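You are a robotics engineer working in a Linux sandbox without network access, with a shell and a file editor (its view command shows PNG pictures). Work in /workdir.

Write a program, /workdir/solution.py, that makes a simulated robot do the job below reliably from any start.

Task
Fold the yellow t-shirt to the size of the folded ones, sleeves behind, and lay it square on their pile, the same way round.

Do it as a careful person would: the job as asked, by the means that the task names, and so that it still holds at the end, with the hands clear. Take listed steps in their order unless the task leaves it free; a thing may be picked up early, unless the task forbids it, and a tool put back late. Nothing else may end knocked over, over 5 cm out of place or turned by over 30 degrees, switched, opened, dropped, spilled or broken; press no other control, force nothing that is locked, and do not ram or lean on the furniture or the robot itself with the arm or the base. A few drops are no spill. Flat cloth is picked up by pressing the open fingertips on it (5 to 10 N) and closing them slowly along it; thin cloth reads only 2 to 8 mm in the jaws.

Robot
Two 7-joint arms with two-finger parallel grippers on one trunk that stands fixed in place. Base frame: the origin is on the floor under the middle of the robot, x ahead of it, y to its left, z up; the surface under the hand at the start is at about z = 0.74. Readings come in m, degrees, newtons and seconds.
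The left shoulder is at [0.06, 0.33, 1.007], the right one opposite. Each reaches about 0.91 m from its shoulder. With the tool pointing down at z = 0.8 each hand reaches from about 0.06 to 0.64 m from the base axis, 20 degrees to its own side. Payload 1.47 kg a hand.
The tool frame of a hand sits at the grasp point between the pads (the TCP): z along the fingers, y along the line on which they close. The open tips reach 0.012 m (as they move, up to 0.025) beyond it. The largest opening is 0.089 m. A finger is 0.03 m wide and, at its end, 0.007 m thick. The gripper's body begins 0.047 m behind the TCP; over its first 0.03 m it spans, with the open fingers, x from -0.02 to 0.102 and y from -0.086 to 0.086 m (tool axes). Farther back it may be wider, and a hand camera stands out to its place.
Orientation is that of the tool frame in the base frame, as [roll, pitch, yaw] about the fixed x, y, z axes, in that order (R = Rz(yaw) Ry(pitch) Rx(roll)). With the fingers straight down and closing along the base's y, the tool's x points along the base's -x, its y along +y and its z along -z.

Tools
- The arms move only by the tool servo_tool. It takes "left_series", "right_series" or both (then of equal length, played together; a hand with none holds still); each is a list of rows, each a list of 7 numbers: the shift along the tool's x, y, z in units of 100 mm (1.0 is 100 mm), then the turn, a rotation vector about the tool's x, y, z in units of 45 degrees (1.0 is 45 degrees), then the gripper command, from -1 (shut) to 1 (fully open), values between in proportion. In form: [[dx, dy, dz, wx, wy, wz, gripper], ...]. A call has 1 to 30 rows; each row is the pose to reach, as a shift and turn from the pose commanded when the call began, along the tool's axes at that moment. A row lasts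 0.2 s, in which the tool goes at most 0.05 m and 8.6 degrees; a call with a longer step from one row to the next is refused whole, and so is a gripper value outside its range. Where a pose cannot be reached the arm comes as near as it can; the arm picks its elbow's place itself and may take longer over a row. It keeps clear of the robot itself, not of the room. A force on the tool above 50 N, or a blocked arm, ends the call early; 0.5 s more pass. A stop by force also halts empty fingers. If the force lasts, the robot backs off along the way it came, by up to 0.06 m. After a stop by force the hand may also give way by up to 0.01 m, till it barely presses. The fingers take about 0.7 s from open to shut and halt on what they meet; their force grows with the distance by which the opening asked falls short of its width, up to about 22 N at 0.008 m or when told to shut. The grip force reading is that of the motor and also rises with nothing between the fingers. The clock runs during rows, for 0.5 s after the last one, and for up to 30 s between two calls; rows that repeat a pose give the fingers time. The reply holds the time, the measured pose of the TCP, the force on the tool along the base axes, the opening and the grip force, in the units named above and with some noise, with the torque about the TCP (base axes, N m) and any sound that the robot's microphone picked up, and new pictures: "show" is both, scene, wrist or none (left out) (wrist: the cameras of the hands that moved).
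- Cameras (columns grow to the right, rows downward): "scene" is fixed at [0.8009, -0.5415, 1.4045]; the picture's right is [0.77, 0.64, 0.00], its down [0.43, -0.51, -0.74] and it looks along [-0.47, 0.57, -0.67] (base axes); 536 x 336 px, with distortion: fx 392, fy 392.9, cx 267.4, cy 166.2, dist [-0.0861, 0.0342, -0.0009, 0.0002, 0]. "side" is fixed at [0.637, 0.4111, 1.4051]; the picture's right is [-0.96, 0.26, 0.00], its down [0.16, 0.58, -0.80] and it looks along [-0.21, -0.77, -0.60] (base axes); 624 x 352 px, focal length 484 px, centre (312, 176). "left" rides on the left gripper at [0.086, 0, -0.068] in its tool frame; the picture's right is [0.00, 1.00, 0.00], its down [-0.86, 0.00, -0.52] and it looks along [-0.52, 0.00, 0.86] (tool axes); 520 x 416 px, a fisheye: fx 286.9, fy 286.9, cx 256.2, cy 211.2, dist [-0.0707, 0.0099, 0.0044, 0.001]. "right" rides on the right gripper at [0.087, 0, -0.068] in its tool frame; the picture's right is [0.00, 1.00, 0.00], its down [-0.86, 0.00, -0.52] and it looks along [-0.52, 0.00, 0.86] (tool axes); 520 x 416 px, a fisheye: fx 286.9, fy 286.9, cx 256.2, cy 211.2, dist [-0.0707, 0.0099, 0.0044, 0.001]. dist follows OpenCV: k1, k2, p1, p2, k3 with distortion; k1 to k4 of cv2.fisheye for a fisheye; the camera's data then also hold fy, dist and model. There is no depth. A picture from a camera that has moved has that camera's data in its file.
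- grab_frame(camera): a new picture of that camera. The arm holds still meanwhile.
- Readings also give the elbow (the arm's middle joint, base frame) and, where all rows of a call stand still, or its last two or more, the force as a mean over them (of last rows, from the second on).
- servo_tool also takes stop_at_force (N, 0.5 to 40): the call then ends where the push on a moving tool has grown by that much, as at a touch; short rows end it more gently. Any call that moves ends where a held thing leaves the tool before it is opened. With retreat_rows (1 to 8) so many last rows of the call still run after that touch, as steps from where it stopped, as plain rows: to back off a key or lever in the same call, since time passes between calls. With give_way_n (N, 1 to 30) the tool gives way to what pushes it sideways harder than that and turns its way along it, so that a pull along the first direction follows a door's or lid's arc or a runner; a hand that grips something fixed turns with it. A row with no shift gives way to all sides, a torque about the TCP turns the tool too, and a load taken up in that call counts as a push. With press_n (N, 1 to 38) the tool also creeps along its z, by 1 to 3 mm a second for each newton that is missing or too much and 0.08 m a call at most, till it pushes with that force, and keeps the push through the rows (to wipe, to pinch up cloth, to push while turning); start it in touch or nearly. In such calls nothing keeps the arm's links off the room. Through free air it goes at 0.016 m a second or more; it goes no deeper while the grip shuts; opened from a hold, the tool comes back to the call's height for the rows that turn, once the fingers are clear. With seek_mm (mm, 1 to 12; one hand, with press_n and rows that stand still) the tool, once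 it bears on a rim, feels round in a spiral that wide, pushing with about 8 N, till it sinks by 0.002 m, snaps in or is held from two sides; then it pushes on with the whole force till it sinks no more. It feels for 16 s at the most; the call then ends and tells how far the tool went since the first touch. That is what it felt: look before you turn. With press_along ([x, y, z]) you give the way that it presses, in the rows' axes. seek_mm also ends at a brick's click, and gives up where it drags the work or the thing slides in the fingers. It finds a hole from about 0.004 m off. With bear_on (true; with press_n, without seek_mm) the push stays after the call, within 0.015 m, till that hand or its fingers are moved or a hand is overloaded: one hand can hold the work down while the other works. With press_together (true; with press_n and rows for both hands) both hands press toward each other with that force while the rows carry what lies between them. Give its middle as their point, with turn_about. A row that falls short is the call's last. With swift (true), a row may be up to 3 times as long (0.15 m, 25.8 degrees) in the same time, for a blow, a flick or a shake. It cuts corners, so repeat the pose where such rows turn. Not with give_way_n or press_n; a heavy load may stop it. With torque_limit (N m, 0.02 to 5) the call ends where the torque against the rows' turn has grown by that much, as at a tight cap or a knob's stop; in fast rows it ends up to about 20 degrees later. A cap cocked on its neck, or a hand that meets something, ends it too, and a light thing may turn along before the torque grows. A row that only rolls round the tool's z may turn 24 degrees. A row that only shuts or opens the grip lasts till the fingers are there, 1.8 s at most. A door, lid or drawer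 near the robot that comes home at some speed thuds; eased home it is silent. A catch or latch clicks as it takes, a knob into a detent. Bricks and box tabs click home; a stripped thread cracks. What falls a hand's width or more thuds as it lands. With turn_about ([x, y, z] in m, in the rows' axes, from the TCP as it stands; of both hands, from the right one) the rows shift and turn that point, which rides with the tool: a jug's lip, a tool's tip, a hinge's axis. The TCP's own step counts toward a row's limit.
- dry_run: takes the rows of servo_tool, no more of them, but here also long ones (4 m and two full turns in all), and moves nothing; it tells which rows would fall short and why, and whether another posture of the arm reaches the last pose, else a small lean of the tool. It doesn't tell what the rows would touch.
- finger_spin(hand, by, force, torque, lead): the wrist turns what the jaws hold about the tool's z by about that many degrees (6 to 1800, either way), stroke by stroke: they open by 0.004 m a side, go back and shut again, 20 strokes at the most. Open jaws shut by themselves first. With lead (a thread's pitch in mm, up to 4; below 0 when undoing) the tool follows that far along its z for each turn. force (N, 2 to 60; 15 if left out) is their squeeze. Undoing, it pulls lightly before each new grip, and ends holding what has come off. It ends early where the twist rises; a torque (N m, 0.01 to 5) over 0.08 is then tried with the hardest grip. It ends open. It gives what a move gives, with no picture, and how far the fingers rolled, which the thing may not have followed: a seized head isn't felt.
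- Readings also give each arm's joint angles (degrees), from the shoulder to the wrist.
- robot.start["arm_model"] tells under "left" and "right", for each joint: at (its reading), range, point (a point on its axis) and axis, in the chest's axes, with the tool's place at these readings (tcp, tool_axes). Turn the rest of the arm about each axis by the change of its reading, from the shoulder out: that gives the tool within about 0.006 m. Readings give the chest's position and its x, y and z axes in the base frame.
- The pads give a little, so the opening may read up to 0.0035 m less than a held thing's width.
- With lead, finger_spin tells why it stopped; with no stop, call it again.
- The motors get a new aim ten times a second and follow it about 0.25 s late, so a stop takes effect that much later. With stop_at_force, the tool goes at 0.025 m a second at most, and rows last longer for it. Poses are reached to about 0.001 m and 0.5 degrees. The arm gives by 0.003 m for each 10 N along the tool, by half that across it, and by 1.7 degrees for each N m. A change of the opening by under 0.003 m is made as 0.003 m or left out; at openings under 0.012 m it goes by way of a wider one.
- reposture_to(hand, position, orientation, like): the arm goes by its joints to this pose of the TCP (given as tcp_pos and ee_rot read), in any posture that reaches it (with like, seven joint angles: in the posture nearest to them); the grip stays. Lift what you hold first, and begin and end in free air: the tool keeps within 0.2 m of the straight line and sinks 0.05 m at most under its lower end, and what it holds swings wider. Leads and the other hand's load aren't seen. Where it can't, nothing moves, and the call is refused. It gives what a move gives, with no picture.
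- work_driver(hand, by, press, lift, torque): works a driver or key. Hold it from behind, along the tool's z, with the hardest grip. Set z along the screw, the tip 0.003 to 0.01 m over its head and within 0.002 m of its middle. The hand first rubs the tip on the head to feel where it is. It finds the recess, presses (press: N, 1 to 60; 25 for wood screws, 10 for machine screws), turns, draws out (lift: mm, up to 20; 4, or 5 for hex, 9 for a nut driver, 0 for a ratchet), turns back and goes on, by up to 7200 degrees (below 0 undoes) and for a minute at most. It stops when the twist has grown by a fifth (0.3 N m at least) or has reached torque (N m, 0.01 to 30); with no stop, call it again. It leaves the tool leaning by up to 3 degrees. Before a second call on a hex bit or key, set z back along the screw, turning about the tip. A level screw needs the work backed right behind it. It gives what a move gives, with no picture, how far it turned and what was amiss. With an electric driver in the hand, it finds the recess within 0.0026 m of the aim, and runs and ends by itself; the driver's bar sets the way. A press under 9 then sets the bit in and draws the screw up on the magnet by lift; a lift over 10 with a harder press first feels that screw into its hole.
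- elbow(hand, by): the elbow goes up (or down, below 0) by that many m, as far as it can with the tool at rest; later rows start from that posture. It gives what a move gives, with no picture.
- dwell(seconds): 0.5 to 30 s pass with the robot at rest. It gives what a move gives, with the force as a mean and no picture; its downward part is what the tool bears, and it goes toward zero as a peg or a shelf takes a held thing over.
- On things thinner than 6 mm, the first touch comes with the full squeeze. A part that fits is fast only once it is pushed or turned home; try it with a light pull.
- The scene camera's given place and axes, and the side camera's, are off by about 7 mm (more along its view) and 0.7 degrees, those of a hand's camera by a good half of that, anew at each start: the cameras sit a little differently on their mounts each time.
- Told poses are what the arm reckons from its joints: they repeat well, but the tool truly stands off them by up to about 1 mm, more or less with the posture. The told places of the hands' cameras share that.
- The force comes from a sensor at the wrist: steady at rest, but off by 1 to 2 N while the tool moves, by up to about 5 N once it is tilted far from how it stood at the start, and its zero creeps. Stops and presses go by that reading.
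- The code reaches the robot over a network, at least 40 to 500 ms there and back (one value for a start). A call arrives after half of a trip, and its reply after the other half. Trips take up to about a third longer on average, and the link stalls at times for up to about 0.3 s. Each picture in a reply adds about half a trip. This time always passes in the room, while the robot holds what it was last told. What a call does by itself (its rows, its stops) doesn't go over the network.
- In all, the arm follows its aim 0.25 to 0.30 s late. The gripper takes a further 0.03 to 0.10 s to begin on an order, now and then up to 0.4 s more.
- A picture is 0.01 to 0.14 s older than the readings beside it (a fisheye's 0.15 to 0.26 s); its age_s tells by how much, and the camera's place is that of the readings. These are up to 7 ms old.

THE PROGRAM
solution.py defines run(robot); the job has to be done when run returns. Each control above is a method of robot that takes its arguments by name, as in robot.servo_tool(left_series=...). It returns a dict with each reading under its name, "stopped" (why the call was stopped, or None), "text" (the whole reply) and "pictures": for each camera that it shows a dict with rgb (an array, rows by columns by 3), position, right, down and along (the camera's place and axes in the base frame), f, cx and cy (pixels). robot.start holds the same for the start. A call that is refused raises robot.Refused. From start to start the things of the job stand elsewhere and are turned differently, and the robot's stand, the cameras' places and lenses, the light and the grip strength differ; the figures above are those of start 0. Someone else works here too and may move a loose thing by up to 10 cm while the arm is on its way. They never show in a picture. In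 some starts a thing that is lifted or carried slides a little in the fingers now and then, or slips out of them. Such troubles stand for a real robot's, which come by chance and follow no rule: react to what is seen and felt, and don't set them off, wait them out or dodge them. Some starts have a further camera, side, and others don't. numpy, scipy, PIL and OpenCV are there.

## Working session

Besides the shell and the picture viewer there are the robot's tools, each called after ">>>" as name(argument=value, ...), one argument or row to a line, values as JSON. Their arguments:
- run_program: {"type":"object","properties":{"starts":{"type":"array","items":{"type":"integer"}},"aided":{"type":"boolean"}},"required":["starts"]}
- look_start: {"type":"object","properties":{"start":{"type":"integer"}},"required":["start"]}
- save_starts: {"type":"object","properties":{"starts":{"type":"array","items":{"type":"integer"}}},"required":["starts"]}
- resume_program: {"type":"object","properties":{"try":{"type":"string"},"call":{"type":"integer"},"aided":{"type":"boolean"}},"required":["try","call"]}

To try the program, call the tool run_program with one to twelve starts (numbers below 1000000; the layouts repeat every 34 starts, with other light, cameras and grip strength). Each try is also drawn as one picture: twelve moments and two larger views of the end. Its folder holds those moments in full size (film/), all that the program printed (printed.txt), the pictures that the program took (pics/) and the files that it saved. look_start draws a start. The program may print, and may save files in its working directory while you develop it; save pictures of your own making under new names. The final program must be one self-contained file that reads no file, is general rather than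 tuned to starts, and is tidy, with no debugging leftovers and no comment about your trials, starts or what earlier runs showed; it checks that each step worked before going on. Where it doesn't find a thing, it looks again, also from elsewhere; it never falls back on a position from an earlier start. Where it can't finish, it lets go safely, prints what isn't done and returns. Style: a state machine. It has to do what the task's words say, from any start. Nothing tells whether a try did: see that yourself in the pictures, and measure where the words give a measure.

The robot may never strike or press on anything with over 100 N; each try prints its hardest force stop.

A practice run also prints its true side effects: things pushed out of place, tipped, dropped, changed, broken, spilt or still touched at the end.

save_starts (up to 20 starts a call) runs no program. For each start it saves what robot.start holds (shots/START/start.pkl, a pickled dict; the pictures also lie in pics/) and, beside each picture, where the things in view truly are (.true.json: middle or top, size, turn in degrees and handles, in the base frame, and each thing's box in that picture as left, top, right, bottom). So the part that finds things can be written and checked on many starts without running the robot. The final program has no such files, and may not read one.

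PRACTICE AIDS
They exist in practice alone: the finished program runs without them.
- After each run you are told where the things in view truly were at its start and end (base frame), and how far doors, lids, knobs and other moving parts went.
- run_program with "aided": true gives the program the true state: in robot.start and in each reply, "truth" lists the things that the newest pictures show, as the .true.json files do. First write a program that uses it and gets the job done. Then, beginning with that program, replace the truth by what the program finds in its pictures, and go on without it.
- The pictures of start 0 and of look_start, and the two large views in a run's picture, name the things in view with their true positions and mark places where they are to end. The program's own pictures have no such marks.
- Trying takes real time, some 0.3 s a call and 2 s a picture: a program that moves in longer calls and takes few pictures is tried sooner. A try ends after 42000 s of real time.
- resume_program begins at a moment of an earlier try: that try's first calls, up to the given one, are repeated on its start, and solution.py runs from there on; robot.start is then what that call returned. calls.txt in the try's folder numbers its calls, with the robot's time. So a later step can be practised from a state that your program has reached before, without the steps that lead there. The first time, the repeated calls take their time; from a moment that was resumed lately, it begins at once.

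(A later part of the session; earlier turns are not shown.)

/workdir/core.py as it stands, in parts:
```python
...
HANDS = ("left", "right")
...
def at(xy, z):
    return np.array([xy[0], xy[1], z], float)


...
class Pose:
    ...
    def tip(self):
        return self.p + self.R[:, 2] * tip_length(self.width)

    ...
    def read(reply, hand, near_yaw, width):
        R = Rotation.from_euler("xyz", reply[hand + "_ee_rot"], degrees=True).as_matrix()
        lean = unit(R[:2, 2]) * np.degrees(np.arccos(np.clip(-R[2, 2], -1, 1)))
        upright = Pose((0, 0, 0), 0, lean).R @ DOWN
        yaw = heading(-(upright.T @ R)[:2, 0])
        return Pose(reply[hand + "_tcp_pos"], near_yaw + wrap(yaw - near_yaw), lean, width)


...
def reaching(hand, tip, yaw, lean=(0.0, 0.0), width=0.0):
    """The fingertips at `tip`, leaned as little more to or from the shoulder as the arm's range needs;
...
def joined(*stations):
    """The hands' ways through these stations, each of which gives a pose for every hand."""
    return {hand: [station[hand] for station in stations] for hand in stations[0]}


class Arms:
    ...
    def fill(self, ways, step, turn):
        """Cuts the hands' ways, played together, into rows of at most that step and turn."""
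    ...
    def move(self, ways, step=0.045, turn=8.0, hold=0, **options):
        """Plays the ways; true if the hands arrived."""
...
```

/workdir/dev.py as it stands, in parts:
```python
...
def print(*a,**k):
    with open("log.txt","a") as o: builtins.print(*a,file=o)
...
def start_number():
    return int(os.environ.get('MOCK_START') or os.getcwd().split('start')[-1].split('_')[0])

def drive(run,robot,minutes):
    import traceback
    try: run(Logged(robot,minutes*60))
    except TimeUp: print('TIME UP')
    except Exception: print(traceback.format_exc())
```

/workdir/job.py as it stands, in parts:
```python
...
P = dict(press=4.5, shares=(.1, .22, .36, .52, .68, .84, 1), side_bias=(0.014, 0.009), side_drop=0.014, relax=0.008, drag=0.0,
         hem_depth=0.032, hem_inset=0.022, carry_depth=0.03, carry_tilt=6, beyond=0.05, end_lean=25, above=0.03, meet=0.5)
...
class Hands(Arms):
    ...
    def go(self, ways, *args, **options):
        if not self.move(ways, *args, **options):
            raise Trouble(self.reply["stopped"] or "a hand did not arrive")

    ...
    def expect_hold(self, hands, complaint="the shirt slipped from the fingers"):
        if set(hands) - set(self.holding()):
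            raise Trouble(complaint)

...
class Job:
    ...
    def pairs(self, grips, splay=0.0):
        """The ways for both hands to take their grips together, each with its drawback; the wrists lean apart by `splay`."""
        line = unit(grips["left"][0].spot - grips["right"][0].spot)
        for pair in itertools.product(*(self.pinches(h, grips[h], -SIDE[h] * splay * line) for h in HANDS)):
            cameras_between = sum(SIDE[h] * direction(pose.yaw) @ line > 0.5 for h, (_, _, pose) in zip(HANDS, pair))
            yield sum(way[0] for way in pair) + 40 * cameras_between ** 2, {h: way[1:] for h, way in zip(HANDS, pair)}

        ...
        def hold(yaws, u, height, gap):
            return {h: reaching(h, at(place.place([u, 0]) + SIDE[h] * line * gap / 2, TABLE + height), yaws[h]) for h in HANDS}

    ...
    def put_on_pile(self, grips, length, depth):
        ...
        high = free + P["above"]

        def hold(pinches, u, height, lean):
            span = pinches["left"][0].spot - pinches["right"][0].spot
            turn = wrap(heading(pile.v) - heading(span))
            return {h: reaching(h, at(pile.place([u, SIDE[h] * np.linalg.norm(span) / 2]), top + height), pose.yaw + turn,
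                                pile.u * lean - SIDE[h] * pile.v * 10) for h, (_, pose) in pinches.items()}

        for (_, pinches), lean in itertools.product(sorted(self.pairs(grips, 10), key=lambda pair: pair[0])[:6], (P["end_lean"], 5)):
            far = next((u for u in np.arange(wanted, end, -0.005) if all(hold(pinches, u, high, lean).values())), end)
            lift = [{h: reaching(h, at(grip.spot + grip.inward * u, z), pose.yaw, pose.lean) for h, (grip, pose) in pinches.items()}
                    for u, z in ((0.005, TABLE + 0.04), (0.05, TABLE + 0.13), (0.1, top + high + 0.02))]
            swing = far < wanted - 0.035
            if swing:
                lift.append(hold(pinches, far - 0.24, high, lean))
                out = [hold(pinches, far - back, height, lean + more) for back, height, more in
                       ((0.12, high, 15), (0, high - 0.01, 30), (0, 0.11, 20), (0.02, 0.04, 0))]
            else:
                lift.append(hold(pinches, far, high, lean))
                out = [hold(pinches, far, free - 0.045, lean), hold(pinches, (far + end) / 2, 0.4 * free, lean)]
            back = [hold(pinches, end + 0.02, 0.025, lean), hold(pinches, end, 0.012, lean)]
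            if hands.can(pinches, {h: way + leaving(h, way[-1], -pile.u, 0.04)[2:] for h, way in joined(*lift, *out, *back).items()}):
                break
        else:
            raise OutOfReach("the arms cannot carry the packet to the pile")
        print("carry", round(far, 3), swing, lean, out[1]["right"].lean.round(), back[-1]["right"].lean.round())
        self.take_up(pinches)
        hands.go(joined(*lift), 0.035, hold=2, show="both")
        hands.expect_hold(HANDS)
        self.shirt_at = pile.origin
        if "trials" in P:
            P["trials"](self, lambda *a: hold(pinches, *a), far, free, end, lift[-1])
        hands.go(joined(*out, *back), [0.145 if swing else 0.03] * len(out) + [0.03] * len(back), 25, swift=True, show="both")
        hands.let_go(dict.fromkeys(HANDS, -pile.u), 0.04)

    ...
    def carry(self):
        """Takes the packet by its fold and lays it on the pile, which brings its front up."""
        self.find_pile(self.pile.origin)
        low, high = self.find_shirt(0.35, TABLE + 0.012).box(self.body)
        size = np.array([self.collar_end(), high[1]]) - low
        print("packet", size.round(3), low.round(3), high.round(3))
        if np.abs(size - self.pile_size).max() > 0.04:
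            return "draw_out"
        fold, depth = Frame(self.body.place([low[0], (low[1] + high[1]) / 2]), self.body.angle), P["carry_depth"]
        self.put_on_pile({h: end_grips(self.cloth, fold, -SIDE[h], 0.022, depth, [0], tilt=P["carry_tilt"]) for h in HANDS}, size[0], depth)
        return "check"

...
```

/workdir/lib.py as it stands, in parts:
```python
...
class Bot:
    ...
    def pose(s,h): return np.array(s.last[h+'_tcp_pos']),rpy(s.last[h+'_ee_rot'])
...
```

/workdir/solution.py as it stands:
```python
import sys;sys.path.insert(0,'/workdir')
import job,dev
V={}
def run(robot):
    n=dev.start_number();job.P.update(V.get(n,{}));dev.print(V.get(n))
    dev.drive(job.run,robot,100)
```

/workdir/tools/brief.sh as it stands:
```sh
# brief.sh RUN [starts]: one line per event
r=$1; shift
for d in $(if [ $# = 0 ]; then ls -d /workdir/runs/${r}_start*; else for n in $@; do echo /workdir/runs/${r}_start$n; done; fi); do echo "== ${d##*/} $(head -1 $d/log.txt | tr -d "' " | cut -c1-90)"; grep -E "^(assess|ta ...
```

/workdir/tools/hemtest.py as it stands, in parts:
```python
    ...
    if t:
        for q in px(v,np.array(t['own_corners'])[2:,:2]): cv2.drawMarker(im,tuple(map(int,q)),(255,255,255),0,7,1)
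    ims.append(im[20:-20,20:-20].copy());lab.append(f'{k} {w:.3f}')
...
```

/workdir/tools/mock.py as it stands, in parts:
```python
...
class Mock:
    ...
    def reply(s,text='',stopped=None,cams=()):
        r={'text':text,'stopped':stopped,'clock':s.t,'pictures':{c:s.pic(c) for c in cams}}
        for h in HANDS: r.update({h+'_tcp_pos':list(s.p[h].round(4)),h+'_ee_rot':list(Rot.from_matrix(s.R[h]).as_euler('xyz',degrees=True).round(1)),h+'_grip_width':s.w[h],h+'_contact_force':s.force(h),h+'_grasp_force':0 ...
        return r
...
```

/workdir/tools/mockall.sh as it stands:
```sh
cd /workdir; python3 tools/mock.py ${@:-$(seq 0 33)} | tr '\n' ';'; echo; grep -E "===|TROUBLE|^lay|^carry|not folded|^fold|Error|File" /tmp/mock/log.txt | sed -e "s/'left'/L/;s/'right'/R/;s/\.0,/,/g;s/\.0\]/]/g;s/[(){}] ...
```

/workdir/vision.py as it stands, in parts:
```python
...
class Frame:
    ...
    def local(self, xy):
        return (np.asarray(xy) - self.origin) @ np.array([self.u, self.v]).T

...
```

```bash
cd /workdir && python3 - <<'E'
s=open('job.py').read()
def sub(a,b,cnt=1):
    global s
    assert s.count(a)>=1,a
    s=s.replace(a,b,cnt)
sub('''            swing = far < wanted - 0.035
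            if swing:
                lift.append(hold(pinches, far - 0.24, high, lean))
                out = [hold(pinches, far - back, height, lean + more) for back, height, more in
                       ((0.12, high, 15), (0, high - 0.01, 30), (0, 0.11, 20), (0.02, 0.04, 0))]
            else:
                lift.append(hold(pinches, far, high, lean))
''','''            outermost, swing = hold(pinches, far, high, lean), far < wanted - 0.035
            if not all(outermost.values()):
                continue
            if swing:
                lift.append(drawn_back(outermost, 0.24, high))
                out = [drawn_back(outermost, back, height) for back, height in ((0.12, high), (0, high - 0.01), (0.005, 0.12), (0.03, 0.055))]
            else:
                lift.append(outermost)
''')
sub('''        for (_, pinches), lean in itertools.product(sorted(self.pairs(grips, 10)''','''        def drawn_back(station, back, height):
            return {h: reaching(h, at(pose.tip[:2] - pile.u * back, top + height), pose.yaw, pose.lean * (1 - 2.6 * back)) for h, pose in station.items()}

        for (_, pinches), lean in itertools.product(sorted(self.pairs(grips, 10)''')
sub('''P["trials"](self, lambda *a: hold(pinches, *a), far, free, end, lift[-1])''','''P["trials"](self, lambda *a: hold(pinches, *a), drawn_back, far, free, end, lift[-1])''')
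open('job.py','w').write(s)
E
cat > tools/trials.py <<'E'
"carry experiments with the packet held: logs where hem corners and neck are, relative to the hands"
import numpy as np,job,dev
from core import *
def report(J,name):
    r=J.hands.robot
    if not r.truth: return
    t=r.shirt;f=lambda p:np.r_[J.pile.local(np.array(p[:2]))[0]-u,p[2]-J.pile_height].round(3).tolist()
    u=np.mean([J.pile.local(J.hands.pose[h].tip[:2])[0] for h in HANDS]);hem=sorted(t['own_corners'][:2],key=lambda p:-J.pile.local(np.array(p[:2]))[1])
    dev.print('note',name,'u',round(u,3),'h',round(J.hands.pose['left'].tip[2]-J.pile_height,3),'lean',[round(float(np.hypot(*J.hands.pose[h].lean))) for h in HANDS],'hemL',f(hem[0]),'hemR',f(hem[1]),'neck',f(t['neck']))
def swings(H):
    return {'A':(.24,[(.12,H),(0,H-.01),(.005,.12),(.03,.055)]),
     'B':(.24,[(.12,H),(0,H),(0,H-.03),(.01,.11),(.03,.055)]),
     'C':(.30,[(.2,H),(.1,H),(0,H-.01),(.005,.12),(.03,.055)]),
     'D':(0,[(.07,H),(.14,H),(.07,H),(0,H-.01),(.005,.12),(.03,.055)]),
     'E':(.05,[(.15,H),(.25,H),(.125,H),(0,H-.01),(.005,.12),(.03,.055)]),
     'F':(.125,[(0,H-.01),(.005,.12),(.03,.055)]),
     'G':(.24,[(.12,H),(0,H-.04),(.02,.055)]),
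     'H':(.24,[(.12,H),(0,H-.01),(.06,.12),(.06,.055)]),
     'S':(0,[(0,.18),(0,.14),(.01,.11),(.02,.08),(.03,.055)])}
def make(names,limit=1,hang=()):
    def trials(J,hold,back,far,free,end,start):
        A=J.hands;H=free+.03;far=min(far,limit)
        for lean in hang:
            st=hold(far,H,lean)
            if all(st.values()) and A.move(st,.04,hold=3,show='scene'): report(J,f'hang{lean}')
        for name in names:
            lean=int(name[1:] or 25);o=hold(far,H,lean)
            if not o['right']: o['right']=hold(far,H,25)['right'] or hold(far,H,5)['right']
            if not all(o.values()): dev.print('note',name,'no pose');continue
            b,rows=swings(H)[name[0]];rows=[back(o,*r) for r in rows];s=back(o,b,H)
            if not all(all(r.values()) for r in rows+[s]): dev.print('note',name,'no rows');continue
            up={h:reaching(h,at(A.pose[h].tip,J.pile_height+H),A.pose[h].yaw,A.pose[h].lean) or s[h] for h in HANDS}
            A.go(joined(up,s),.048,hold=3);A.expect_hold(HANDS)
            t=A.reply['clock'];n=len(A.fill(joined(*rows),.145,25)['left'])
            ok=A.move(joined(*rows),.145,25,swift=True,show='scene')
            report(J,f"{name} rows {n} t {A.reply['clock']-t:.2f} {ok}")
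        up={h:reaching(h,at(A.pose[h].tip,J.pile_height+H),A.pose[h].yaw,A.pose[h].lean) or start[h] for h in HANDS}
        A.go(joined(up,start),.04,hold=3,show='both');report(J,'start')
    return trials
def observe(J,*a): report(J,'start')
E
cat > tools/drv.py <<'E'
import sys;sys.path[:0]=['/workdir','/workdir/tools']
import job,dev
from trials import make,observe
V={32:dict(trials=make('A B D G A55 E H C F'.split())),
   33:dict(trials=make('D A55 G B A H E F S'.split()),drag=.05),
   0:dict(trials=make('G F A S D55 B55 E H A55'.split())),
   18:dict(trials=make('S F55 A55 H D G55 B C E55'.split()),drag=.05),
   1:dict(trials=make('A55 D55 G55 B55 F55 E55'.split(),0,(0,25,50))),
   6:dict(drag=.05),14:dict(drag=.05),26:dict(drag=.05),17:dict(drag=.05)}
def run(robot):
    n=dev.start_number();job.P.update({'trials':observe,**V.get(n,{})});dev.print(V.get(n))
    dev.drive(job.run,robot,125)
E
cp tools/drv.py solution.py; MOCK_ROLLED=0 bash tools/mockall.sh 13 18 24 33 0 32 1| sed -E 's/lay corners.*lay hem/hem/' | cut -c1-200; grep -E "note|===" /tmp/mock/log.txt
```

```text
13 placed 144;18 placed 188;24 placed 146;33 placed 185;0 placed 183;32 placed 184;1 placed 181;

start 13 hem [0.749 0.   ] 180.0 0.435 L: 90,R: -270 fold 22 lfrn fold 22 lnrf fold 22 lfrn carry 0.111 True 25 [61. 37.] [26.  8.] 
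start 18 hem [0.697 0.   ] 180.0 0.435 L: 90,R: -270 fold 22 lfrn fold 22 lnrf fold 22 lfrn carry 0.073 True 25 [42. 57.] [15. 22.] 
start 24 hem [ 0.765 -0.033] 190.0 0.435 L: 100,R: -260 fold 22 lfrn fold 22 lnrf fold 22 lnrf carry 0.126 True 25 [53. 44.] [20. 18.] 
start 33 hem [0.749 0.   ] 180.0 0.435 L: 270,R: -270 fold 22 lfrn fold 22 lnrf fold 22 lfrn carry 0.036 True 25 [56. 41.] [29. 14.] 
start 0 hem [ 0.762 -0.054] 195.0 0.435 L: 260,R: -255 fold 22 lfrn fold 22 rn fold 22 lnrf carry 0.071 True 25 [49. 48.] [16. 21.] 
start 32 hem [0.749 0.   ] 180.0 0.435 L: 270,R: -270 fold 22 lfrn fold 22 lnrf fold 22 lnrf carry -0.047 True 25 [41. 55.] [26. 34.] 
start 1 hem [ 0.697 -0.14 ] 180.0 0.435 L: 90,R: -270 fold 22 lfrn fold 22 lnrf fold 22 lfrn carry 0.161 False 25 [21. 17.] [21. 17.] 
=== start 13
=== start 18
=== start 24
=== start 33
=== start 0
=== start 32
=== start 1
```

```bash
cd /workdir && sed -i 's/if np.abs(size - self.pile_size).max() > 0.04:/if np.abs(size - self.pile_size).max() > P.pop("reject", 0.04):/' job.py && sed -i 's/17:dict(drag=.05)}/17:dict(drag=.05),23:dict(reject=0)}/' tools/drv.py && cp tools/drv.py solution.py && MOCK_ROLLED=1 bash tools/mockall.sh 23 26 27 6 | cut -c1-400; grep -E "Error|Traceback" /tmp/mock/log.txt; cp job.py old/job_011.py; cp vision.py old/vision_011.py
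```

```text
23 placed 312;26 placed 167;27 placed 165;6 placed 166;

start 23 lay corners [ 0.309 -0.03 ] 0.0 0.42 L: 270,R: -270 lay sleeves [ 0.309 -0.04 ] 0.0 0.4 L: 270,R: -90 lay turn [0.472 0.105] -85.0 0.3 L: 185,R: -175 lay hem [ 0.701 -0.04 ] 180.0 0.435 L: 90,R: -270 fold 22 lfrn fold 22 lnrf fold 22 lnrf lay corners [ 0.309 -0.08 ] 0.0 0.42 L: 270,R: -270 lay sleeves [ 0.309 -0.04 ] 0.0 0.4 L: 270,R: -90 lay turn [0.472 0.105] -85.0 0.3 L: 185,R: -175 la
start 26 lay corners [ 0.357 -0.18 ] 0.0 0.47 L: 90,R: -270 lay sleeves [ 0.357 -0.2  ] 0.0 0.4 L: 270,R: -270 lay turn [ 0.541 -0.045] -95.0 0.25 L: 200,R: -185 lay hem [ 0.708 -0.154] 195.0 0.435 L: 105,R: -255 fold 22 lnrf fold 22 rn fold 22 lnrf carry 0.161 False 25 [26.  8.] [26.  8.] 
start 27 lay corners [ 0.409 -0.16 ] 0.0 0.42 L: 270,R: -270 lay sleeves [ 0.409 -0.19 ] 0.0 0.4 L: 90,R: -270 lay turn [ 0.564 -0.015] -90.0 0.25 L: 230,R: -180 lay hem [ 0.757 -0.064] 195.0 0.435 L: 105,R: -255 fold 22 lfrn fold 22 rn fold 22 lnrf carry 0.161 False 25 [16. 21.] [16. 21.] 
start 6 lay corners [ 0.409 -0.01 ] 0.0 0.47 L: 270,R: -270 lay sleeves [ 0.409 -0.02 ] 0.0 0.4 L: 270,R: -90 lay turn [ 0.564 -0.015] -90.0 0.25 L: 180,R: -180 lay hem [ 0.764 -0.011] 185.0 0.435 L: 95,R: -265 fold 22 lfrn fold 22 lnrf fold 22 lnrf carry 0.161 False 25 [27.  3.] [27.  3.] 
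```

>>> run_program(
  starts=[0,1,6,14,17,18,23,26,27,30,32,33],
  aided=true,
)

```text
start 0: the program ran to its end; ended at 284 s after 113 calls; force stops 0; side effects: none; picture: runs/011_start0/film.png
truly, at the start (base frame, m): yellow t-shirt middle [0.635, -0.174, 0.766], its own corners (two of the hem, then the upper outer ends) [[0.653, -0.18, 0.741], [0.618, -0.123, 0.741], [0.596, -0.088, 0.745], [0.703, -0.246, 0.741]], the middle of its top edge [0.633, -0.059, 0.741], 24% lying open; folded teal t-shirt middle [0.679, 0.262, 0.792], turned -59.0 degrees
truly, at the end (base frame, m): yellow t-shirt middle [0.676, 0.254, 0.82], its own corners (two of the hem, then the upper outer ends) [[0.691, 0.335, 0.805], [0.762, 0.216, 0.804], [0.73, 0.276, 0.803], [0.72, 0.287, 0.817]], the middle of its top edge [0.756, 0.312, 0.804], 28% lying open

start 1: the program ran to its end; ended at 369 s after 148 calls; force stops 0; side effects: wash tee is still touched; picture: runs/011_start1/film.png
truly, at the start (base frame, m): yellow t-shirt middle [0.471, -0.211, 0.766], its own corners (two of the hem, then the upper outer ends) [[0.488, -0.219, 0.741], [0.459, -0.159, 0.741], [0.441, -0.121, 0.745], [0.53, -0.29, 0.741]], the middle of its top edge [0.481, -0.096, 0.741], 24% lying open; folded teal t-shirt middle [0.505, 0.253, 0.792], turned -72.0 degrees; folded cream t-shirt middle [0.504, 0.252, 0.771], turned -71.0 degrees; folded blue t-shirt middle [0.512, 0.251, 0.75], turned -73.0 degrees; caddy stopper middle [0.43, -0.66, 0.75], turned -90.0 degrees
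truly, at the end (base frame, m): yellow t-shirt middle [0.368, -0.154, 0.748], its own corners (two of the hem, then the upper outer ends) [[0.549, 0.01, 0.742], [0.551, -0.259, 0.744], [0.288, -0.421, 0.754], [0.304, 0.057, 0.749]], the middle of its top edge [0.369, -0.183, 0.742], 65% lying open; caddy stopper middle [0.43, -0.66, 0.75], turned -90.0 degrees; folded cream t-shirt middle [0.504, 0.252, 0.771], turned -71.0 degrees; folded blue t-shirt middle [0.512, 0.251, 0.75], turned -73.0 degrees; folded teal t-shirt middle [0.505, 0.253, 0.792], turned -72.0 degrees; porcelain jug middle [0.326, -0.737, 0.774], turned -130.0 degrees; small tea cup middle [0.435, -0.74, 0.758], turned -90.0 degrees; bamboo tongs middle [0.53, -0.71, 0.748], turned -102.0 degrees; small tea caddy middle [0.32, -0.825, 0.77], turned -90.0 degrees; small tea cup middle [0.42, -0.825, 0.758], turned -90.0 degrees

start 6: the program ran to its end; ended at 254 s after 125 calls; force stops 0; side effects: none; picture: runs/011_start6/film.png
truly, at the start (base frame, m): yellow t-shirt middle [0.614, -0.045, 0.766], its own corners (two of the hem, then the upper outer ends) [[0.63, -0.056, 0.741], [0.611, 0.008, 0.741], [0.598, 0.048, 0.745], [0.66, -0.133, 0.741]], the middle of its top edge [0.642, 0.066, 0.741], 24% lying open; folded teal t-shirt middle [0.58, 0.321, 0.792], turned -105.0 degrees; folded cream t-shirt middle [0.577, 0.316, 0.771], turned -104.0 degrees; folded blue t-shirt middle [0.582, 0.311, 0.75], turned -107.0 degrees
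truly, at the end (base frame, m): yellow t-shirt middle [0.584, 0.325, 0.815], its own corners (two of the hem, then the upper outer ends) [[0.699, 0.355, 0.807], [0.634, 0.247, 0.812], [0.595, 0.293, 0.809], [0.635, 0.281, 0.819]], the middle of its top edge [0.701, 0.309, 0.801], 29% lying open; porcelain jug middle [0.476, -0.587, 0.774], turned -130.0 degrees

start 14: the program ran to its end; ended at 217 s after 85 calls; force stops 0; side effects: none; picture: runs/011_start14/film.png
truly, at the start (base frame, m): yellow t-shirt middle [0.458, -0.028, 0.766], its own corners (two of the hem, then the upper outer ends) [[0.474, -0.038, 0.741], [0.452, 0.025, 0.741], [0.438, 0.065, 0.745], [0.508, -0.113, 0.741]], the middle of its top edge [0.481, 0.084, 0.741], 24% lying open; folded teal t-shirt middle [0.405, 0.321, 0.792], turned -96.0 degrees; folded cream t-shirt middle [0.404, 0.317, 0.771], turned -95.0 degrees; folded blue t-shirt middle [0.409, 0.309, 0.75], turned -98.0 degrees; caddy stopper middle [0.43, -0.56, 0.75], turned -90.0 degrees; bamboo tongs middle [0.53, -0.61, 0.748], turned -102.0 degrees; leaflet middle [0.739, -0.565, 0.873], turned -90.0 degrees; small tea cup middle [0.435, -0.64, 0.758], turned -90.0 degrees
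truly, at the end (base frame, m): yellow t-shirt middle [0.374, 0.318, 0.817], its own corners (two of the hem, then the upper outer ends) [[0.471, 0.328, 0.81], [0.469, 0.281, 0.806], [0.387, 0.345, 0.811], [0.367, 0.314, 0.815]], the middle of its top edge [0.49, 0.295, 0.809], 25% lying open; porcelain jug middle [0.326, -0.637, 0.774], turned -130.0 degrees; folded teal t-shirt middle [0.381, 0.323, 0.792], turned -95.0 degrees; caddy stopper middle [0.43, -0.56, 0.75], turned -90.0 degrees; folded cream t-shirt middle [0.404, 0.317, 0.771], turned -95.0 degrees; small tea caddy middle [0.32, -0.725, 0.77], turned -90.0 degrees; small tea cup middle [0.435, -0.64, 0.758], turned -90.0 degrees; folded blue t-shirt middle [0.409, 0.309, 0.75], turned -98.0 degrees

start 17: the program ran to its end; ended at 194 s after 94 calls; force stops 0; side effects: none; picture: runs/011_start17/film.png
truly, at the start (base frame, m): yellow t-shirt middle [0.479, 0.076, 0.766], its own corners (two of the hem, then the upper outer ends) [[0.497, 0.068, 0.741], [0.466, 0.127, 0.741], [0.445, 0.164, 0.745], [0.542, -0.001, 0.741]], the middle of its top edge [0.484, 0.19, 0.741], 24% lying open; folded teal t-shirt middle [0.518, 0.372, 0.792], turned -88.0 degrees; folded cream t-shirt middle [0.519, 0.374, 0.771], turned -86.0 degrees; folded blue t-shirt middle [0.525, 0.367, 0.75], turned -89.0 degrees; caddy stopper middle [0.43, -0.46, 0.75], turned -90.0 degrees; bamboo tongs middle [0.53, -0.51, 0.748], turned -102.0 degrees
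truly, at the end (base frame, m): yellow t-shirt middle [0.509, 0.377, 0.814], its own corners (two of the hem, then the upper outer ends) [[0.598, 0.425, 0.803], [0.606, 0.351, 0.798], [0.547, 0.349, 0.811], [0.529, 0.361, 0.82]], the middle of its top edge [0.614, 0.387, 0.79], 26% lying open; porcelain jug middle [0.326, -0.537, 0.774], turned -130.0 degrees; small tea caddy middle [0.32, -0.625, 0.77], turned -90.0 degrees; small tea cup middle [0.435, -0.54, 0.758], turned -90.0 degrees; caddy stopper middle [0.43, -0.46, 0.75], turned -90.0 degrees; folded teal t-shirt middle [0.479, 0.37, 0.792], turned -85.0 degrees; small tea cup middle [0.42, -0.625, 0.758], turned -90.0 degrees; folded cream t-shirt middle [0.508, 0.376, 0.771], turned -86.0 degrees

start 18: the program ran to its end; ended at 258 s after 104 calls; force stops 0; side effects: none; picture: runs/011_start18/film.png
truly, at the start (base frame, m): yellow t-shirt middle [0.526, 0.084, 0.766], its own corners (two of the hem, then the upper outer ends) [[0.545, 0.081, 0.741], [0.5, 0.13, 0.741], [0.471, 0.161, 0.745], [0.606, 0.025, 0.741]], the middle of its top edge [0.503, 0.196, 0.741], 24% lying open; folded teal t-shirt middle [0.517, 0.413, 0.792], turned -56.0 degrees; folded cream t-shirt middle [0.515, 0.408, 0.771], turned -55.0 degrees; folded blue t-shirt middle [0.524, 0.407, 0.75], turned -58.0 degrees
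truly, at the end (base frame, m): yellow t-shirt middle [0.529, 0.401, 0.818], its own corners (two of the hem, then the upper outer ends) [[0.506, 0.51, 0.807], [0.584, 0.344, 0.801], [0.593, 0.391, 0.803], [0.547, 0.443, 0.817]], the middle of its top edge [0.629, 0.469, 0.794], 31% lying open; porcelain jug middle [0.326, -0.537, 0.774], turned -130.0 degrees; small tea caddy middle [0.32, -0.625, 0.77], turned -90.0 degrees; small tea cup middle [0.435, -0.54, 0.758], turned -90.0 degrees; caddy stopper middle [0.43, -0.46, 0.75], turned -90.0 degrees; small tea cup middle [0.42, -0.625, 0.758], turned -90.0 degrees; folded teal t-shirt middle [0.518, 0.413, 0.792], turned -56.0 degrees; folded cream t-shirt middle [0.515, 0.408, 0.771], turned -55.0 degrees

start 23: the program ran to its end; ended at 377 s after 189 calls; force stops 0; side effects: none; picture: runs/011_start23/film.png
truly, at the start (base frame, m): yellow t-shirt middle [0.497, 0.008, 0.766], its own corners (two of the hem, then the upper outer ends) [[0.512, -0.004, 0.741], [0.495, 0.061, 0.741], [0.484, 0.102, 0.745], [0.54, -0.081, 0.741]], the middle of its top edge [0.528, 0.118, 0.741], 24% lying open; folded teal t-shirt middle [0.555, 0.325, 0.792], turned -64.0 degrees; folded cream t-shirt middle [0.554, 0.32, 0.771], turned -63.0 degrees; folded blue t-shirt middle [0.562, 0.318, 0.75], turned -66.0 degrees; caddy stopper middle [0.48, -0.51, 0.75], turned -90.0 degrees
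truly, at the end (base frame, m): yellow t-shirt middle [0.512, -0.041, 0.749], its own corners (two of the hem, then the upper outer ends) [[0.708, 0.015, 0.775], [0.722, -0.042, 0.758], [0.407, -0.053, 0.779], [0.429, -0.031, 0.755]], the middle of its top edge [0.315, -0.028, 0.742], 44% lying open; folded teal t-shirt middle [0.555, 0.325, 0.792], turned -64.0 degrees; folded cream t-shirt middle [0.554, 0.32, 0.771], turned -63.0 degrees; folded blue t-shirt middle [0.562, 0.318, 0.75], turned -66.0 degrees

start 26: the program ran to its end; ended at 268 s after 115 calls; force stops 1, the hardest at 98 N; side effects: none; picture: runs/011_start26/film.png
truly, at the start (base frame, m): yellow t-shirt middle [0.653, -0.248, 0.766], its own corners (two of the hem, then the upper outer ends) [[0.67, -0.255, 0.741], [0.64, -0.196, 0.741], [0.621, -0.158, 0.745], [0.714, -0.325, 0.741]], the middle of its top edge [0.66, -0.133, 0.741], 24% lying open; folded teal t-shirt middle [0.602, 0.14, 0.792], turned -94.0 degrees; folded cream t-shirt middle [0.6, 0.138, 0.771], turned -93.0 degrees; folded blue t-shirt middle [0.606, 0.13, 0.75], turned -96.0 degrees
truly, at the end (base frame, m): yellow t-shirt middle [0.616, 0.186, 0.808], its own corners (two of the hem, then the upper outer ends) [[0.716, 0.266, 0.742], [0.66, 0.053, 0.784], [0.69, 0.14, 0.812], [0.717, 0.232, 0.805]], the middle of its top edge [0.721, 0.175, 0.789], 34% lying open

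start 27: the program ran to its end; ended at 240 s after 98 calls; force stops 0; side effects: none; picture: runs/011_start27/film.png
truly, at the start (base frame, m): yellow t-shirt middle [0.608, -0.149, 0.766], its own corners (two of the hem, then the upper outer ends) [[0.623, -0.161, 0.741], [0.611, -0.095, 0.741], [0.603, -0.054, 0.745], [0.645, -0.24, 0.741]], the middle of its top edge [0.648, -0.041, 0.741], 24% lying open; folded teal t-shirt middle [0.57, 0.205, 0.792], turned -59.0 degrees; folded cream t-shirt middle [0.568, 0.2, 0.771], turned -57.0 degrees; folded blue t-shirt middle [0.577, 0.199, 0.75], turned -60.0 degrees; caddy stopper middle [0.58, -0.61, 0.75], turned -90.0 degrees
truly, at the end (base frame, m): yellow t-shirt middle [0.572, 0.21, 0.815], its own corners (two of the hem, then the upper outer ends) [[0.628, 0.281, 0.811], [0.658, 0.215, 0.814], [0.613, 0.258, 0.825], [0.596, 0.238, 0.82]], the middle of its top edge [0.662, 0.263, 0.783], 28% lying open

start 30: the program ran to its end; ended at 371 s after 157 calls; force stops 0; side effects: wash tee is still touched; picture: runs/011_start30/film.png
truly, at the start (base frame, m): yellow t-shirt middle [0.655, -0.3, 0.766], its own corners (two of the hem, then the upper outer ends) [[0.672, -0.308, 0.741], [0.645, -0.247, 0.741], [0.627, -0.209, 0.745], [0.713, -0.38, 0.741]], the middle of its top edge [0.667, -0.185, 0.741], 24% lying open; folded teal t-shirt middle [0.519, 0.107, 0.792], turned -114.0 degrees; folded cream t-shirt middle [0.516, 0.109, 0.771], turned -112.0 degrees; folded blue t-shirt middle [0.519, 0.104, 0.75], turned -115.0 degrees
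truly, at the end (base frame, m): yellow t-shirt middle [0.498, -0.238, 0.75], its own corners (two of the hem, then the upper outer ends) [[0.712, -0.178, 0.756], [0.691, -0.317, 0.743], [0.43, -0.27, 0.782], [0.423, -0.223, 0.757]], the middle of its top edge [0.312, -0.284, 0.739], 50% lying open

start 32: the program ran to its end; ended at 380 s after 221 calls; force stops 0; side effects: wash tee is still touched; picture: runs/011_start32/film.png
truly, at the start (base frame, m): yellow t-shirt middle [0.611, 0.149, 0.766], its own corners (two of the hem, then the upper outer ends) [[0.626, 0.137, 0.741], [0.611, 0.202, 0.741], [0.6, 0.243, 0.745], [0.653, 0.059, 0.741]], the middle of its top edge [0.644, 0.259, 0.741], 24% lying open; folded teal t-shirt middle [0.586, 0.507, 0.792], turned -62.0 degrees; folded cream t-shirt middle [0.584, 0.502, 0.771], turned -60.0 degrees
truly, at the end (base frame, m): yellow t-shirt middle [0.43, 0.129, 0.76], its own corners (two of the hem, then the upper outer ends) [[0.426, 0.198, 0.741], [0.425, 0.197, 0.749], [0.429, 0.13, 0.783], [0.479, 0.112, 0.759]], the middle of its top edge [0.366, 0.159, 0.742], 20% lying open; porcelain jug middle [0.376, -0.487, 0.774], turned -130.0 degrees; small tea caddy middle [0.37, -0.575, 0.77], turned -90.0 degrees; small tea cup middle [0.47, -0.575, 0.758], turned -90.0 degrees; small tea cup middle [0.485, -0.49, 0.758], turned -90.0 degrees; caddy stopper middle [0.48, -0.41, 0.75], turned -90.0 degrees

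start 33: the program ran to its end; ended at 268 s after 121 calls; force stops 0; side effects: none; picture: runs/011_start33/film.png
truly, at the start (base frame, m): yellow t-shirt middle [0.55, 0.085, 0.766], its own corners (two of the hem, then the upper outer ends) [[0.564, 0.072, 0.741], [0.556, 0.138, 0.741], [0.55, 0.18, 0.745], [0.581, -0.008, 0.741]], the middle of its top edge [0.596, 0.191, 0.741], 24% lying open; folded teal t-shirt middle [0.668, 0.39, 0.792], turned -91.0 degrees; caddy stopper middle [0.53, -0.46, 0.75], turned -90.0 degrees; folded cream t-shirt middle [0.668, 0.39, 0.771], turned -90.0 degrees; folded blue t-shirt middle [0.673, 0.382, 0.75], turned -93.0 degrees; porcelain jug middle [0.426, -0.537, 0.774], turned -130.0 degrees
truly, at the end (base frame, m): yellow t-shirt middle [0.662, 0.383, 0.822], its own corners (two of the hem, then the upper outer ends) [[0.71, 0.42, 0.804], [0.699, 0.342, 0.804], [0.726, 0.358, 0.803], [0.721, 0.379, 0.808]], the middle of its top edge [0.736, 0.38, 0.804], 25% lying open; porcelain jug middle [0.426, -0.537, 0.774], turned -130.0 degrees; small tea caddy middle [0.42, -0.625, 0.77], turned -90.0 degrees
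```

```bash
cd /workdir && bash tools/brief.sh 011 | sed -e 's/note [^|]*|//g' | cut -c1-1800
```

```text
== 011_start0 {trials:<functionmake.<locals>.trialsat0x7f13e1af1620>}
A .31 [.701 -.111] -164 False False len .0 a .0346|taut corners .273|A .52 [.334 -.065] 1 True True len .207 a .0848|taut sleeves .457|A .52 [.328 -.164] 0 True True len .306 a .113|taut turn .307|A .66 [.747 -.123] -176 False False len .318 a .1023|taut hem .32|A .94 [.79 -.052] -165 False False len .311 a .1417|strip [-.003 -.22] [.433 .204]|strip [-.013 -.083] [.432 .204]|strip [-.012 -.096] [.431 .141]|strip [-.012 -.095] [.433 .086]|packet [.224 .19] [.208 -.094] [.432 .096]|result [-. -.029] [-. .014] (-5.8, ([.226, .224]))|
== 011_start1 {trials:<functionmake.<locals>.trialsat0x7f4f54215760>}
A .3 [.547 -.148] -171 False False len .0 a .0346|taut corners .272|A .62 [.596 -.145] 156 True True len .292 a .105|taut turn .308|A .68 [.474 .023] -90 False False len .303 a .1074|taut hem .316|A .97 [.721 -.139] -181 False False len .316 a .1426|strip [-.003 -.224] [.438 .202]|strip [-.01 -.087] [.437 .203]|strip [-.01 -.087] [.435 .077]|packet [.218 .168] [.214 -.089] [.432 .079]|TROUBLE carry: stopped in row 9 (left hand): the arm was blocked (arm near the other arm); the commanded pose is now the meas|packet [.169 .187] [.276 -.404] [.445 -.217]|A .41 [.466 -.17] -12 True True len .0 a .0474|taut corners .448|A .45 [.426 -.075] -128 True True len .204 a .0752|taut turn .392|A .49 [.31 -.143] 3 False False len .0 a .1018|taut hem .406|A .55 [.559 -.347] 87 False False len .315 a .1215|taut sleeves .45|TIME UP|
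== 011_start14 {drag:0.05}
A .31 [.538 .026] -177 False False len .0 a .0353|taut corners .272|A .64 [.597 -.044] 162 True True len .309 a .1012|taut turn .315|A .7 [.471 .084] -85 False False len .313 a .1121|taut hem .317|A .96 [.711 -.06] 178 False False len .309 a .1423|strip [-.007 -.217] [.436 .211]|strip [-.012 -.097] [.435 .21]|strip [-.014 -.096] [.435 .077]|packet [.218 .171] [.214 -.095] [.433 .076]|result [-.028 -.01] [-.012 -.013] (-.7, ([.237, .182]))|
== 011_start17 {drag:0.05}
A .3 [.548 .14] -168 False False len .179 a .0341|taut corners .278|A .58 [.598 -.02] 163 True True len .288 a .094|taut turn .304|A .57 [.469 .261] -86 False False len .301 a .1166|taut hem .308|A .89 [.728 .007] 180 False False len .308 a .1367|strip [-.004 -.213] [.434 .204]|strip [-.01 -.096] [.433 .202]|TROUBLE fold_side: a hand did not arrive|strip [-.015 -.092] [.432 .209]|strip [-.015 -.09] [.428 .088]|packet [.215 .172] [.212 -.091] [.426 .081]|result [-.006 .005] [-. .016] (3.5, ([.224, .197]))|
== 011_start18 {trials:<functionmake.<locals>.trialsat0x7fc1ee2dd6c0>,drag:0.05}
A .3 [.58 .164] -154 False False len .0 a .0344|taut corners .267|A .56 [.258 .028] -5 True True len .276 a .0935|taut turn .284|A .43 [.446 -.163] 68 False False len .284 a .0994|taut hem .329|A .89 [.711 .007] -181 False False len .302 a .1246|strip [-.001 -.17] [.433 .195]|strip [-.007 -.096] [.433 .194]|strip [-.016 -.105] [.435 .08]|packet [.215 .187] [.214 -.1] [.429 .087]|result [.006 -.046] [.013 .018] (7.0, ([.235, .245]))|
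== 011_start23 {reject:0}
A .3 [.581 .053] -181 False False len .0 a .0337|taut corners .267|A .63 [.614 -.037] 165 True True len .199 a .096|taut sleeves .3|A .83 [.641 -.097] 159 True True len .312 a .1176|taut turn .31|A .72 [.466 .123] -83 False False len .307 a .1138|taut hem .316|A .93 [.728 -.051] -180 False False len .319 a .1404|strip [-.003 -.209] [.439 .207]|strip [-.013 -.081] [.437 .205]|strip [-.011 -.094] [.435 .08]|packet [.216 .17] [.219 -.09] [.435 .08]|A .34 [.332 -.203] 22 False False len .0 a .0328|A .47 [.498 -.275] 128 True True len .28 a .0432|A .37 [.548 .059] -132 True True len .228 a .0566|taut corners .49|A .57 [.447 .05] -109 True True len .0 a .0936|taut corners .467|A .67 [.448 .082] -90 False False len .304 a .104|taut hem .313|A .86 [.73 -.039] -181 False False len .32 a .1374|strip [-.003 -.196] [.428 .203]|strip [-.008 -.073] [.428 .203]|TIME UP|
== 011_start26 {drag:0.05}
A .31 [.738 -.193] -170 False False len .0 a .0358|taut corners .275|A .45 [.286 -.131] -2 True True len .173 a .0908|taut sleeves .301|A .76 [.71 -.222] 161 True True len .319 a .1205|taut turn .326|A .4 [.719 -.112] -168 False False len .32 a .0853|taut hem .328|A .95 [.743 -.129] -166 False False len .322 a .1413|strip [-.007 -.216] [.441 .2]|TROUBLE fold_side: stopped in row 4 (left hand): the force on the tool passed its limit at 98 N (the readings are from after |strip [-.004 -.219] [.443 .2]|strip [-.016 -.082] [.439 .198]|strip [-.016 -.087] [.442 .135]|strip [-.014 -.085] [.443 .097]|packet [.237 .197] [.203 -.087] [.44 .11]|result [.01 -.013] [.017 .043] (3.0, ([.225, .244]))|
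== 011_start27 None
A .3 [.696 -.106] -186 False False len .0 a .0329|taut corners .26|A .32 [.337 -.132] -7 True True len .21 a .0795|taut sleeves .383|A .63 [.397 -.179] 5 True True len .281 a .0847|taut turn .296|A .44 [.418 -.093] 1 False False len .309 a .078|taut hem .316|A .93 [.787 -.033] -163 False False len .313 a .1304|strip [.001 -.193] [.427 .203]|strip [-.01 -.093] [.427 .202]|strip [-.006 -.098] [.426 .149]|strip [-.008 -.098] [.426 .088]|packet [.221 .187] [.203 -.096] [.424 .091]|result [.005 -.005] [.007 .012] (-.2, ([.218, .2]))|
== 011_start30 None
A .3 [.732 -.244] -172 False False len .0 a .0351|taut corners .278|A .71 [.662 -.26] 163 True True len .298 a .099|taut turn .299|A .4 [.416 -.21] -7 False False len .32 a .0685|A .34 [.692 -.13] -153 False False len .0 a .0539|A .38 [.51 -.448] 61 True True len .153 a .0618|taut corners .508|A .54 [.493 -.169] -112 False False len .216 a .0773|taut hem .363|A .74 [.541 -.01] -88 True False len .266 a .1381|TROUBLE lay_by_sleeves: the arms cannot take the shirt up by these corners|taut corners .509|A .56 [.493 -.171] -106 True True len .0 a .0935|taut corners .408|A .73 [.449 -.072] -98 False False len .239 a .1047|TROUBLE lay_by_sleeves: the arms cannot take the shirt up by these corners|taut corners .494|A .51 [.437 -.124] -93 False False len .0 a .0858|taut corners .483|A .7 [.498 -.137] -92 False False len .303 a .1039|taut hem .319|A .97 [.719 -.172] -165 False False len .311 a .1394|strip [-.008 -.2] [.434 .193]|strip [-.012 -.08] [.433 .191]|strip [-.014 -.08] [.434 .155]|TIME UP|
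== 011_start32 {trials:<functionmake.<locals>.trialsat0x7f011523ba60>}
A .3 [.694 .194] -183 False False len .182 a .0344|taut corners .278|A .54 [.66 .004] 183 True True len .297 a .0966|taut turn .31|A .49 [.47 .126] -86 False False len .312 a .1137|taut hem .326|A .96 [.72 .053] -181 False False len .312 a .1407|strip [-.003 -.211] [.44 .201]|strip [-.012 -.086] [.439 .204]|strip [-.011 -.091] [.436 .079]|packet [.216 .167] [.225 -.087] [.441 .08]|TROUBLE carry: the arms cannot carry the packet to the pile|A .38 [.413 .001] 6 True True len .0 a .0618|taut corners .435|A .44 [.435 .184] -105 True True len .165 a .08|taut hem .224|A .66 [.314 .023] 10 False False len .231 a .1141|taut sleeves .481|A .69 [.624 .012] -180 False False len .299 a .112|taut hem .308|A .95 [.731 .046] 178 False False len .314 a .1367|strip [-.005 -.189] [.432 .188]|strip [-.01 -.085] [.432 .189]|strip [-.008 -.087] [.433 .079]|packet [.213 .161] [.214 -.085] [.428 .076]|TROUBLE carry: the arms cannot carry the packet to the pile|A .3 [.343 .123] -19 False False len .0 a .0306|TIME UP|
== 011_start33 {trials:<functionmake.<locals>.trialsat0x7f228afd1300>,drag:0.05}
A .3 [.635 .113] -189 False False len .0 a .0344|taut corners .273|A .64 [.672 -.038] 161 True True len .291 a .0956|taut turn .308|A .51 [.521 .156] -89 False False len .308 a .1111|taut hem .319|A .9 [.773 -.012] -178 False False len .299 a .1347|strip [-.003 -.209] [.439 .178]|strip [-.005 -.088] [.439 .178]|TROUBLE fold_side: a hand did not arrive|strip [-.005 -.088] [.436 .082]|packet [.217 .171] [.217 -.086] [.434 .085]|result [-.001 -.018] [-.005 .009] (.7, ([.214, .21]))|
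== 011_start6 {drag:0.05}
A .3 [.698 -.002] -179 False False len .0 a .0349|taut corners .27|A .51 [.324 .] 1 True True len .263 a .0928|taut sleeves .414|A .44 [.303 -.082] 8 True True len .312 a .103|taut turn .31|A .64 [.729 -.142] -180 False False len .304 a .0969|taut hem .316|A .97 [.789 -.015] -174 False False len .314 a .1437|strip [-.006 -.225] [.439 .205]|strip [-.015 -.079] [.436 .205]|strip [-.012 -.082] [.439 .15]|strip [-.011 -.08] [.436 .088]|packet [.228 .187] [.209 -.088] [.434 .099]|result [.004 -.01] [.022 .023] (3.7, ([.24 , .215]))|
```

```bash
cd /workdir && for n in 0 1 6 14 17 18 23 26 27 30 32 33; do echo "== $n"; grep -hE "^(note|carry)" runs/011_start$n/log.txt | sed 's/0\./\./g;s/, /,/g' ; done
```

```text
== 0
carry .068 True 25 [49. 48.] [16. 22.]
note G rows 3 t 1.80 True u .049 h .06 lean [26,65] hemL [.033,.005] hemR [.045,.005] neck [.067,-.035]
note F rows 3 t 1.70 True u .039 h .059 lean [25,63] hemL [.068,.005] hemR [.075,-.01] neck [.115,-.057]
note A rows 4 t 2.00 True u .038 h .059 lean [25,63] hemL [.007,.005] hemR [.031,.01] neck [.049,.005]
note S rows 5 t 1.80 True u .038 h .059 lean [25,63] hemL [.026,.005] hemR [.032,.015] neck [.063,.005]
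note D55 rows 6 t 2.20 True u .038 h .062 lean [52,63] hemL [.094,-.05] hemR [.089,-.056] neck [.124,-.057]
note B55 rows 5 t 2.30 True u .039 h .06 lean [52,63] hemL [.013,.005] hemR [.024,.005] neck [.053,.005]
note E rows 6 t 3.10 True u .038 h .059 lean [25,63] hemL [-.002,.005] hemR [.013,.005] neck [.061,.005]
note H rows 4 t 1.90 True u .009 h .059 lean [23,58] hemL [.046,.007] hemR [.048,.005] neck [.086,.006]
note A55 rows 4 t 2.60 True u .038 h .061 lean [52,62] hemL [.067,.005] hemR [.066,-.008] neck [.1,-.057]
note start u -.172 h .226 lean [10,26] hemL [-.016,.037] hemR [-.038,.039] neck [.006,.019]
== 1
carry .161 False 25 [2. 18.] [2. 18.]
note hang0 u -.0 h .22 lean [10,14] hemL [-.026,.032] hemR [-.032,.043] neck [.037,.013]
note hang25 u .0 h .223 lean [27,27] hemL [-.006,.032] hemR [-.018,.041] neck [.035,.013]
note hang50 u -.0 h .225 lean [51,51] hemL [.002,.033] hemR [-.011,.042] neck [.044,.018]
note A55 rows 4 t 2.60 True u -.03 h .059 lean [42,51] hemL [.023,.013] hemR [.024,.02] neck [.036,.013]
note D55 rows 6 t 2.60 True u -.03 h .06 lean [42,52] hemL [.029,.013] hemR [.018,.013] neck [.094,.013]
== 6
carry .159 False 25 [27.  3.] [27.  3.]
note start u .16 h .233 lean [27,47] hemL [-.004,.029] hemR [-.017,.075] neck [.035,.026]
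== 14
carry .16 False 25 [26.  7.] [26.  7.]
note start u .16 h .222 lean [27,26] hemL [-.017,.036] hemR [-.02,.029] neck [.028,.016]
== 17
carry .16 False 25 [26. 13.] [24. 11.]
note start u .159 h .218 lean [27,60] hemL [-.004,.035] hemR [-.004,.046] neck [.037,.018]
== 18
carry .07 True 25 [41. 58.] [15. 22.]
note S rows 5 t 2.30 True u .041 h .06 lean [25,65] hemL [.028,.011] hemR [.02,.011] neck [.094,-.052]
note F55 rows 3 t 2.00 True u .04 h .062 lean [52,65] hemL [.061,.01] hemR [.056,.01] neck [.124,-.051]
note A55 rows 4 t 2.70 True u .04 h .062 lean [51,64] hemL [.06,.001] hemR [.057,.011] neck [.112,-.051]
note H rows 4 t 2.90 True u .01 h .059 lean [23,60] hemL [.028,.01] hemR [.055,.011] neck [.112,-.015]
note D rows 6 t 2.50 True u .039 h .06 lean [25,66] hemL [.083,-.013] hemR [.084,-.049] neck [.14,-.051]
note G55 rows 3 t 4.50 True u .05 h .061 lean [53,66] hemL [-.016,.011] hemR [-.049,.011] neck [-.019,.011]
note B rows 5 t 2.50 True u .039 h .059 lean [25,65] hemL [.017,.011] hemR [.016,.01] neck [.082,-.006]
note C rows 5 t 2.30 True u .04 h .059 lean [25,65] hemL [-.003,.011] hemR [.009,.019] neck [.081,-.01]
note E55 rows 6 t 2.70 True u .04 h .062 lean [52,64] hemL [-.019,.011] hemR [-.038,.01] neck [.045,.011]
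note start u -.17 h .218 lean [10,27] hemL [-.023,.037] hemR [-.051,.035] neck [.014,.001]
== 23
== 26
carry .16 False 25 [26.  5.] [26.  5.]
note start u .16 h .239 lean [27,31] hemL [-.019,.035] hemR [-.018,.064] neck [.001,.014]
== 27
carry .159 False 25 [16. 22.] [16. 22.]
note start u .158 h .225 lean [27,52] hemL [-.01,.046] hemR [.004,.061] neck [.023,.015]
== 30
== 32
== 33
carry .029 True 25 [57. 43.] [3. 16.]
note D rows 6 t 2.20 True u -.0 h .061 lean [25,66] hemL [.088,.009] hemR [.101,.01] neck [.144,-.049]
note A55 rows 4 t 1.90 True u -.001 h .063 lean [52,66] hemL [.056,.009] hemR [.05,.009] neck [.107,.01]
note G rows 3 t 1.70 True u .01 h .063 lean [26,69] hemL [.003,.009] hemR [-.0,.009] neck [.008,.009]
note B rows 5 t 2.10 True u -.001 h .059 lean [25,66] hemL [.054,.009] hemR [.018,.011] neck [.093,.009]
note A rows 4 t 2.40 True u -.001 h .06 lean [25,66] hemL [.062,.009] hemR [.038,.009] neck [.118,-.0]
note H rows 4 t 1.90 True u -.031 h .061 lean [23,61] hemL [.086,.009] hemR [.062,.009] neck [.157,.006]
note E rows 6 t 2.60 True u -.001 h .06 lean [25,66] hemL [.067,.009] hemR [.043,.008] neck [.126,-.01]
note F rows 3 t 1.80 True u -.002 h .059 lean [25,66] hemL [.041,.009] hemR [.058,.009] neck [.07,.009]
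note S rows 5 t 1.80 True u -.001 h .059 lean [25,66] hemL [.029,.009] hemR [.025,.008] neck [.085,.009]
note start u -.21 h .22 lean [10,27] hemL [-.046,.047] hemR [-.038,.047] neck [.003,.001]
```

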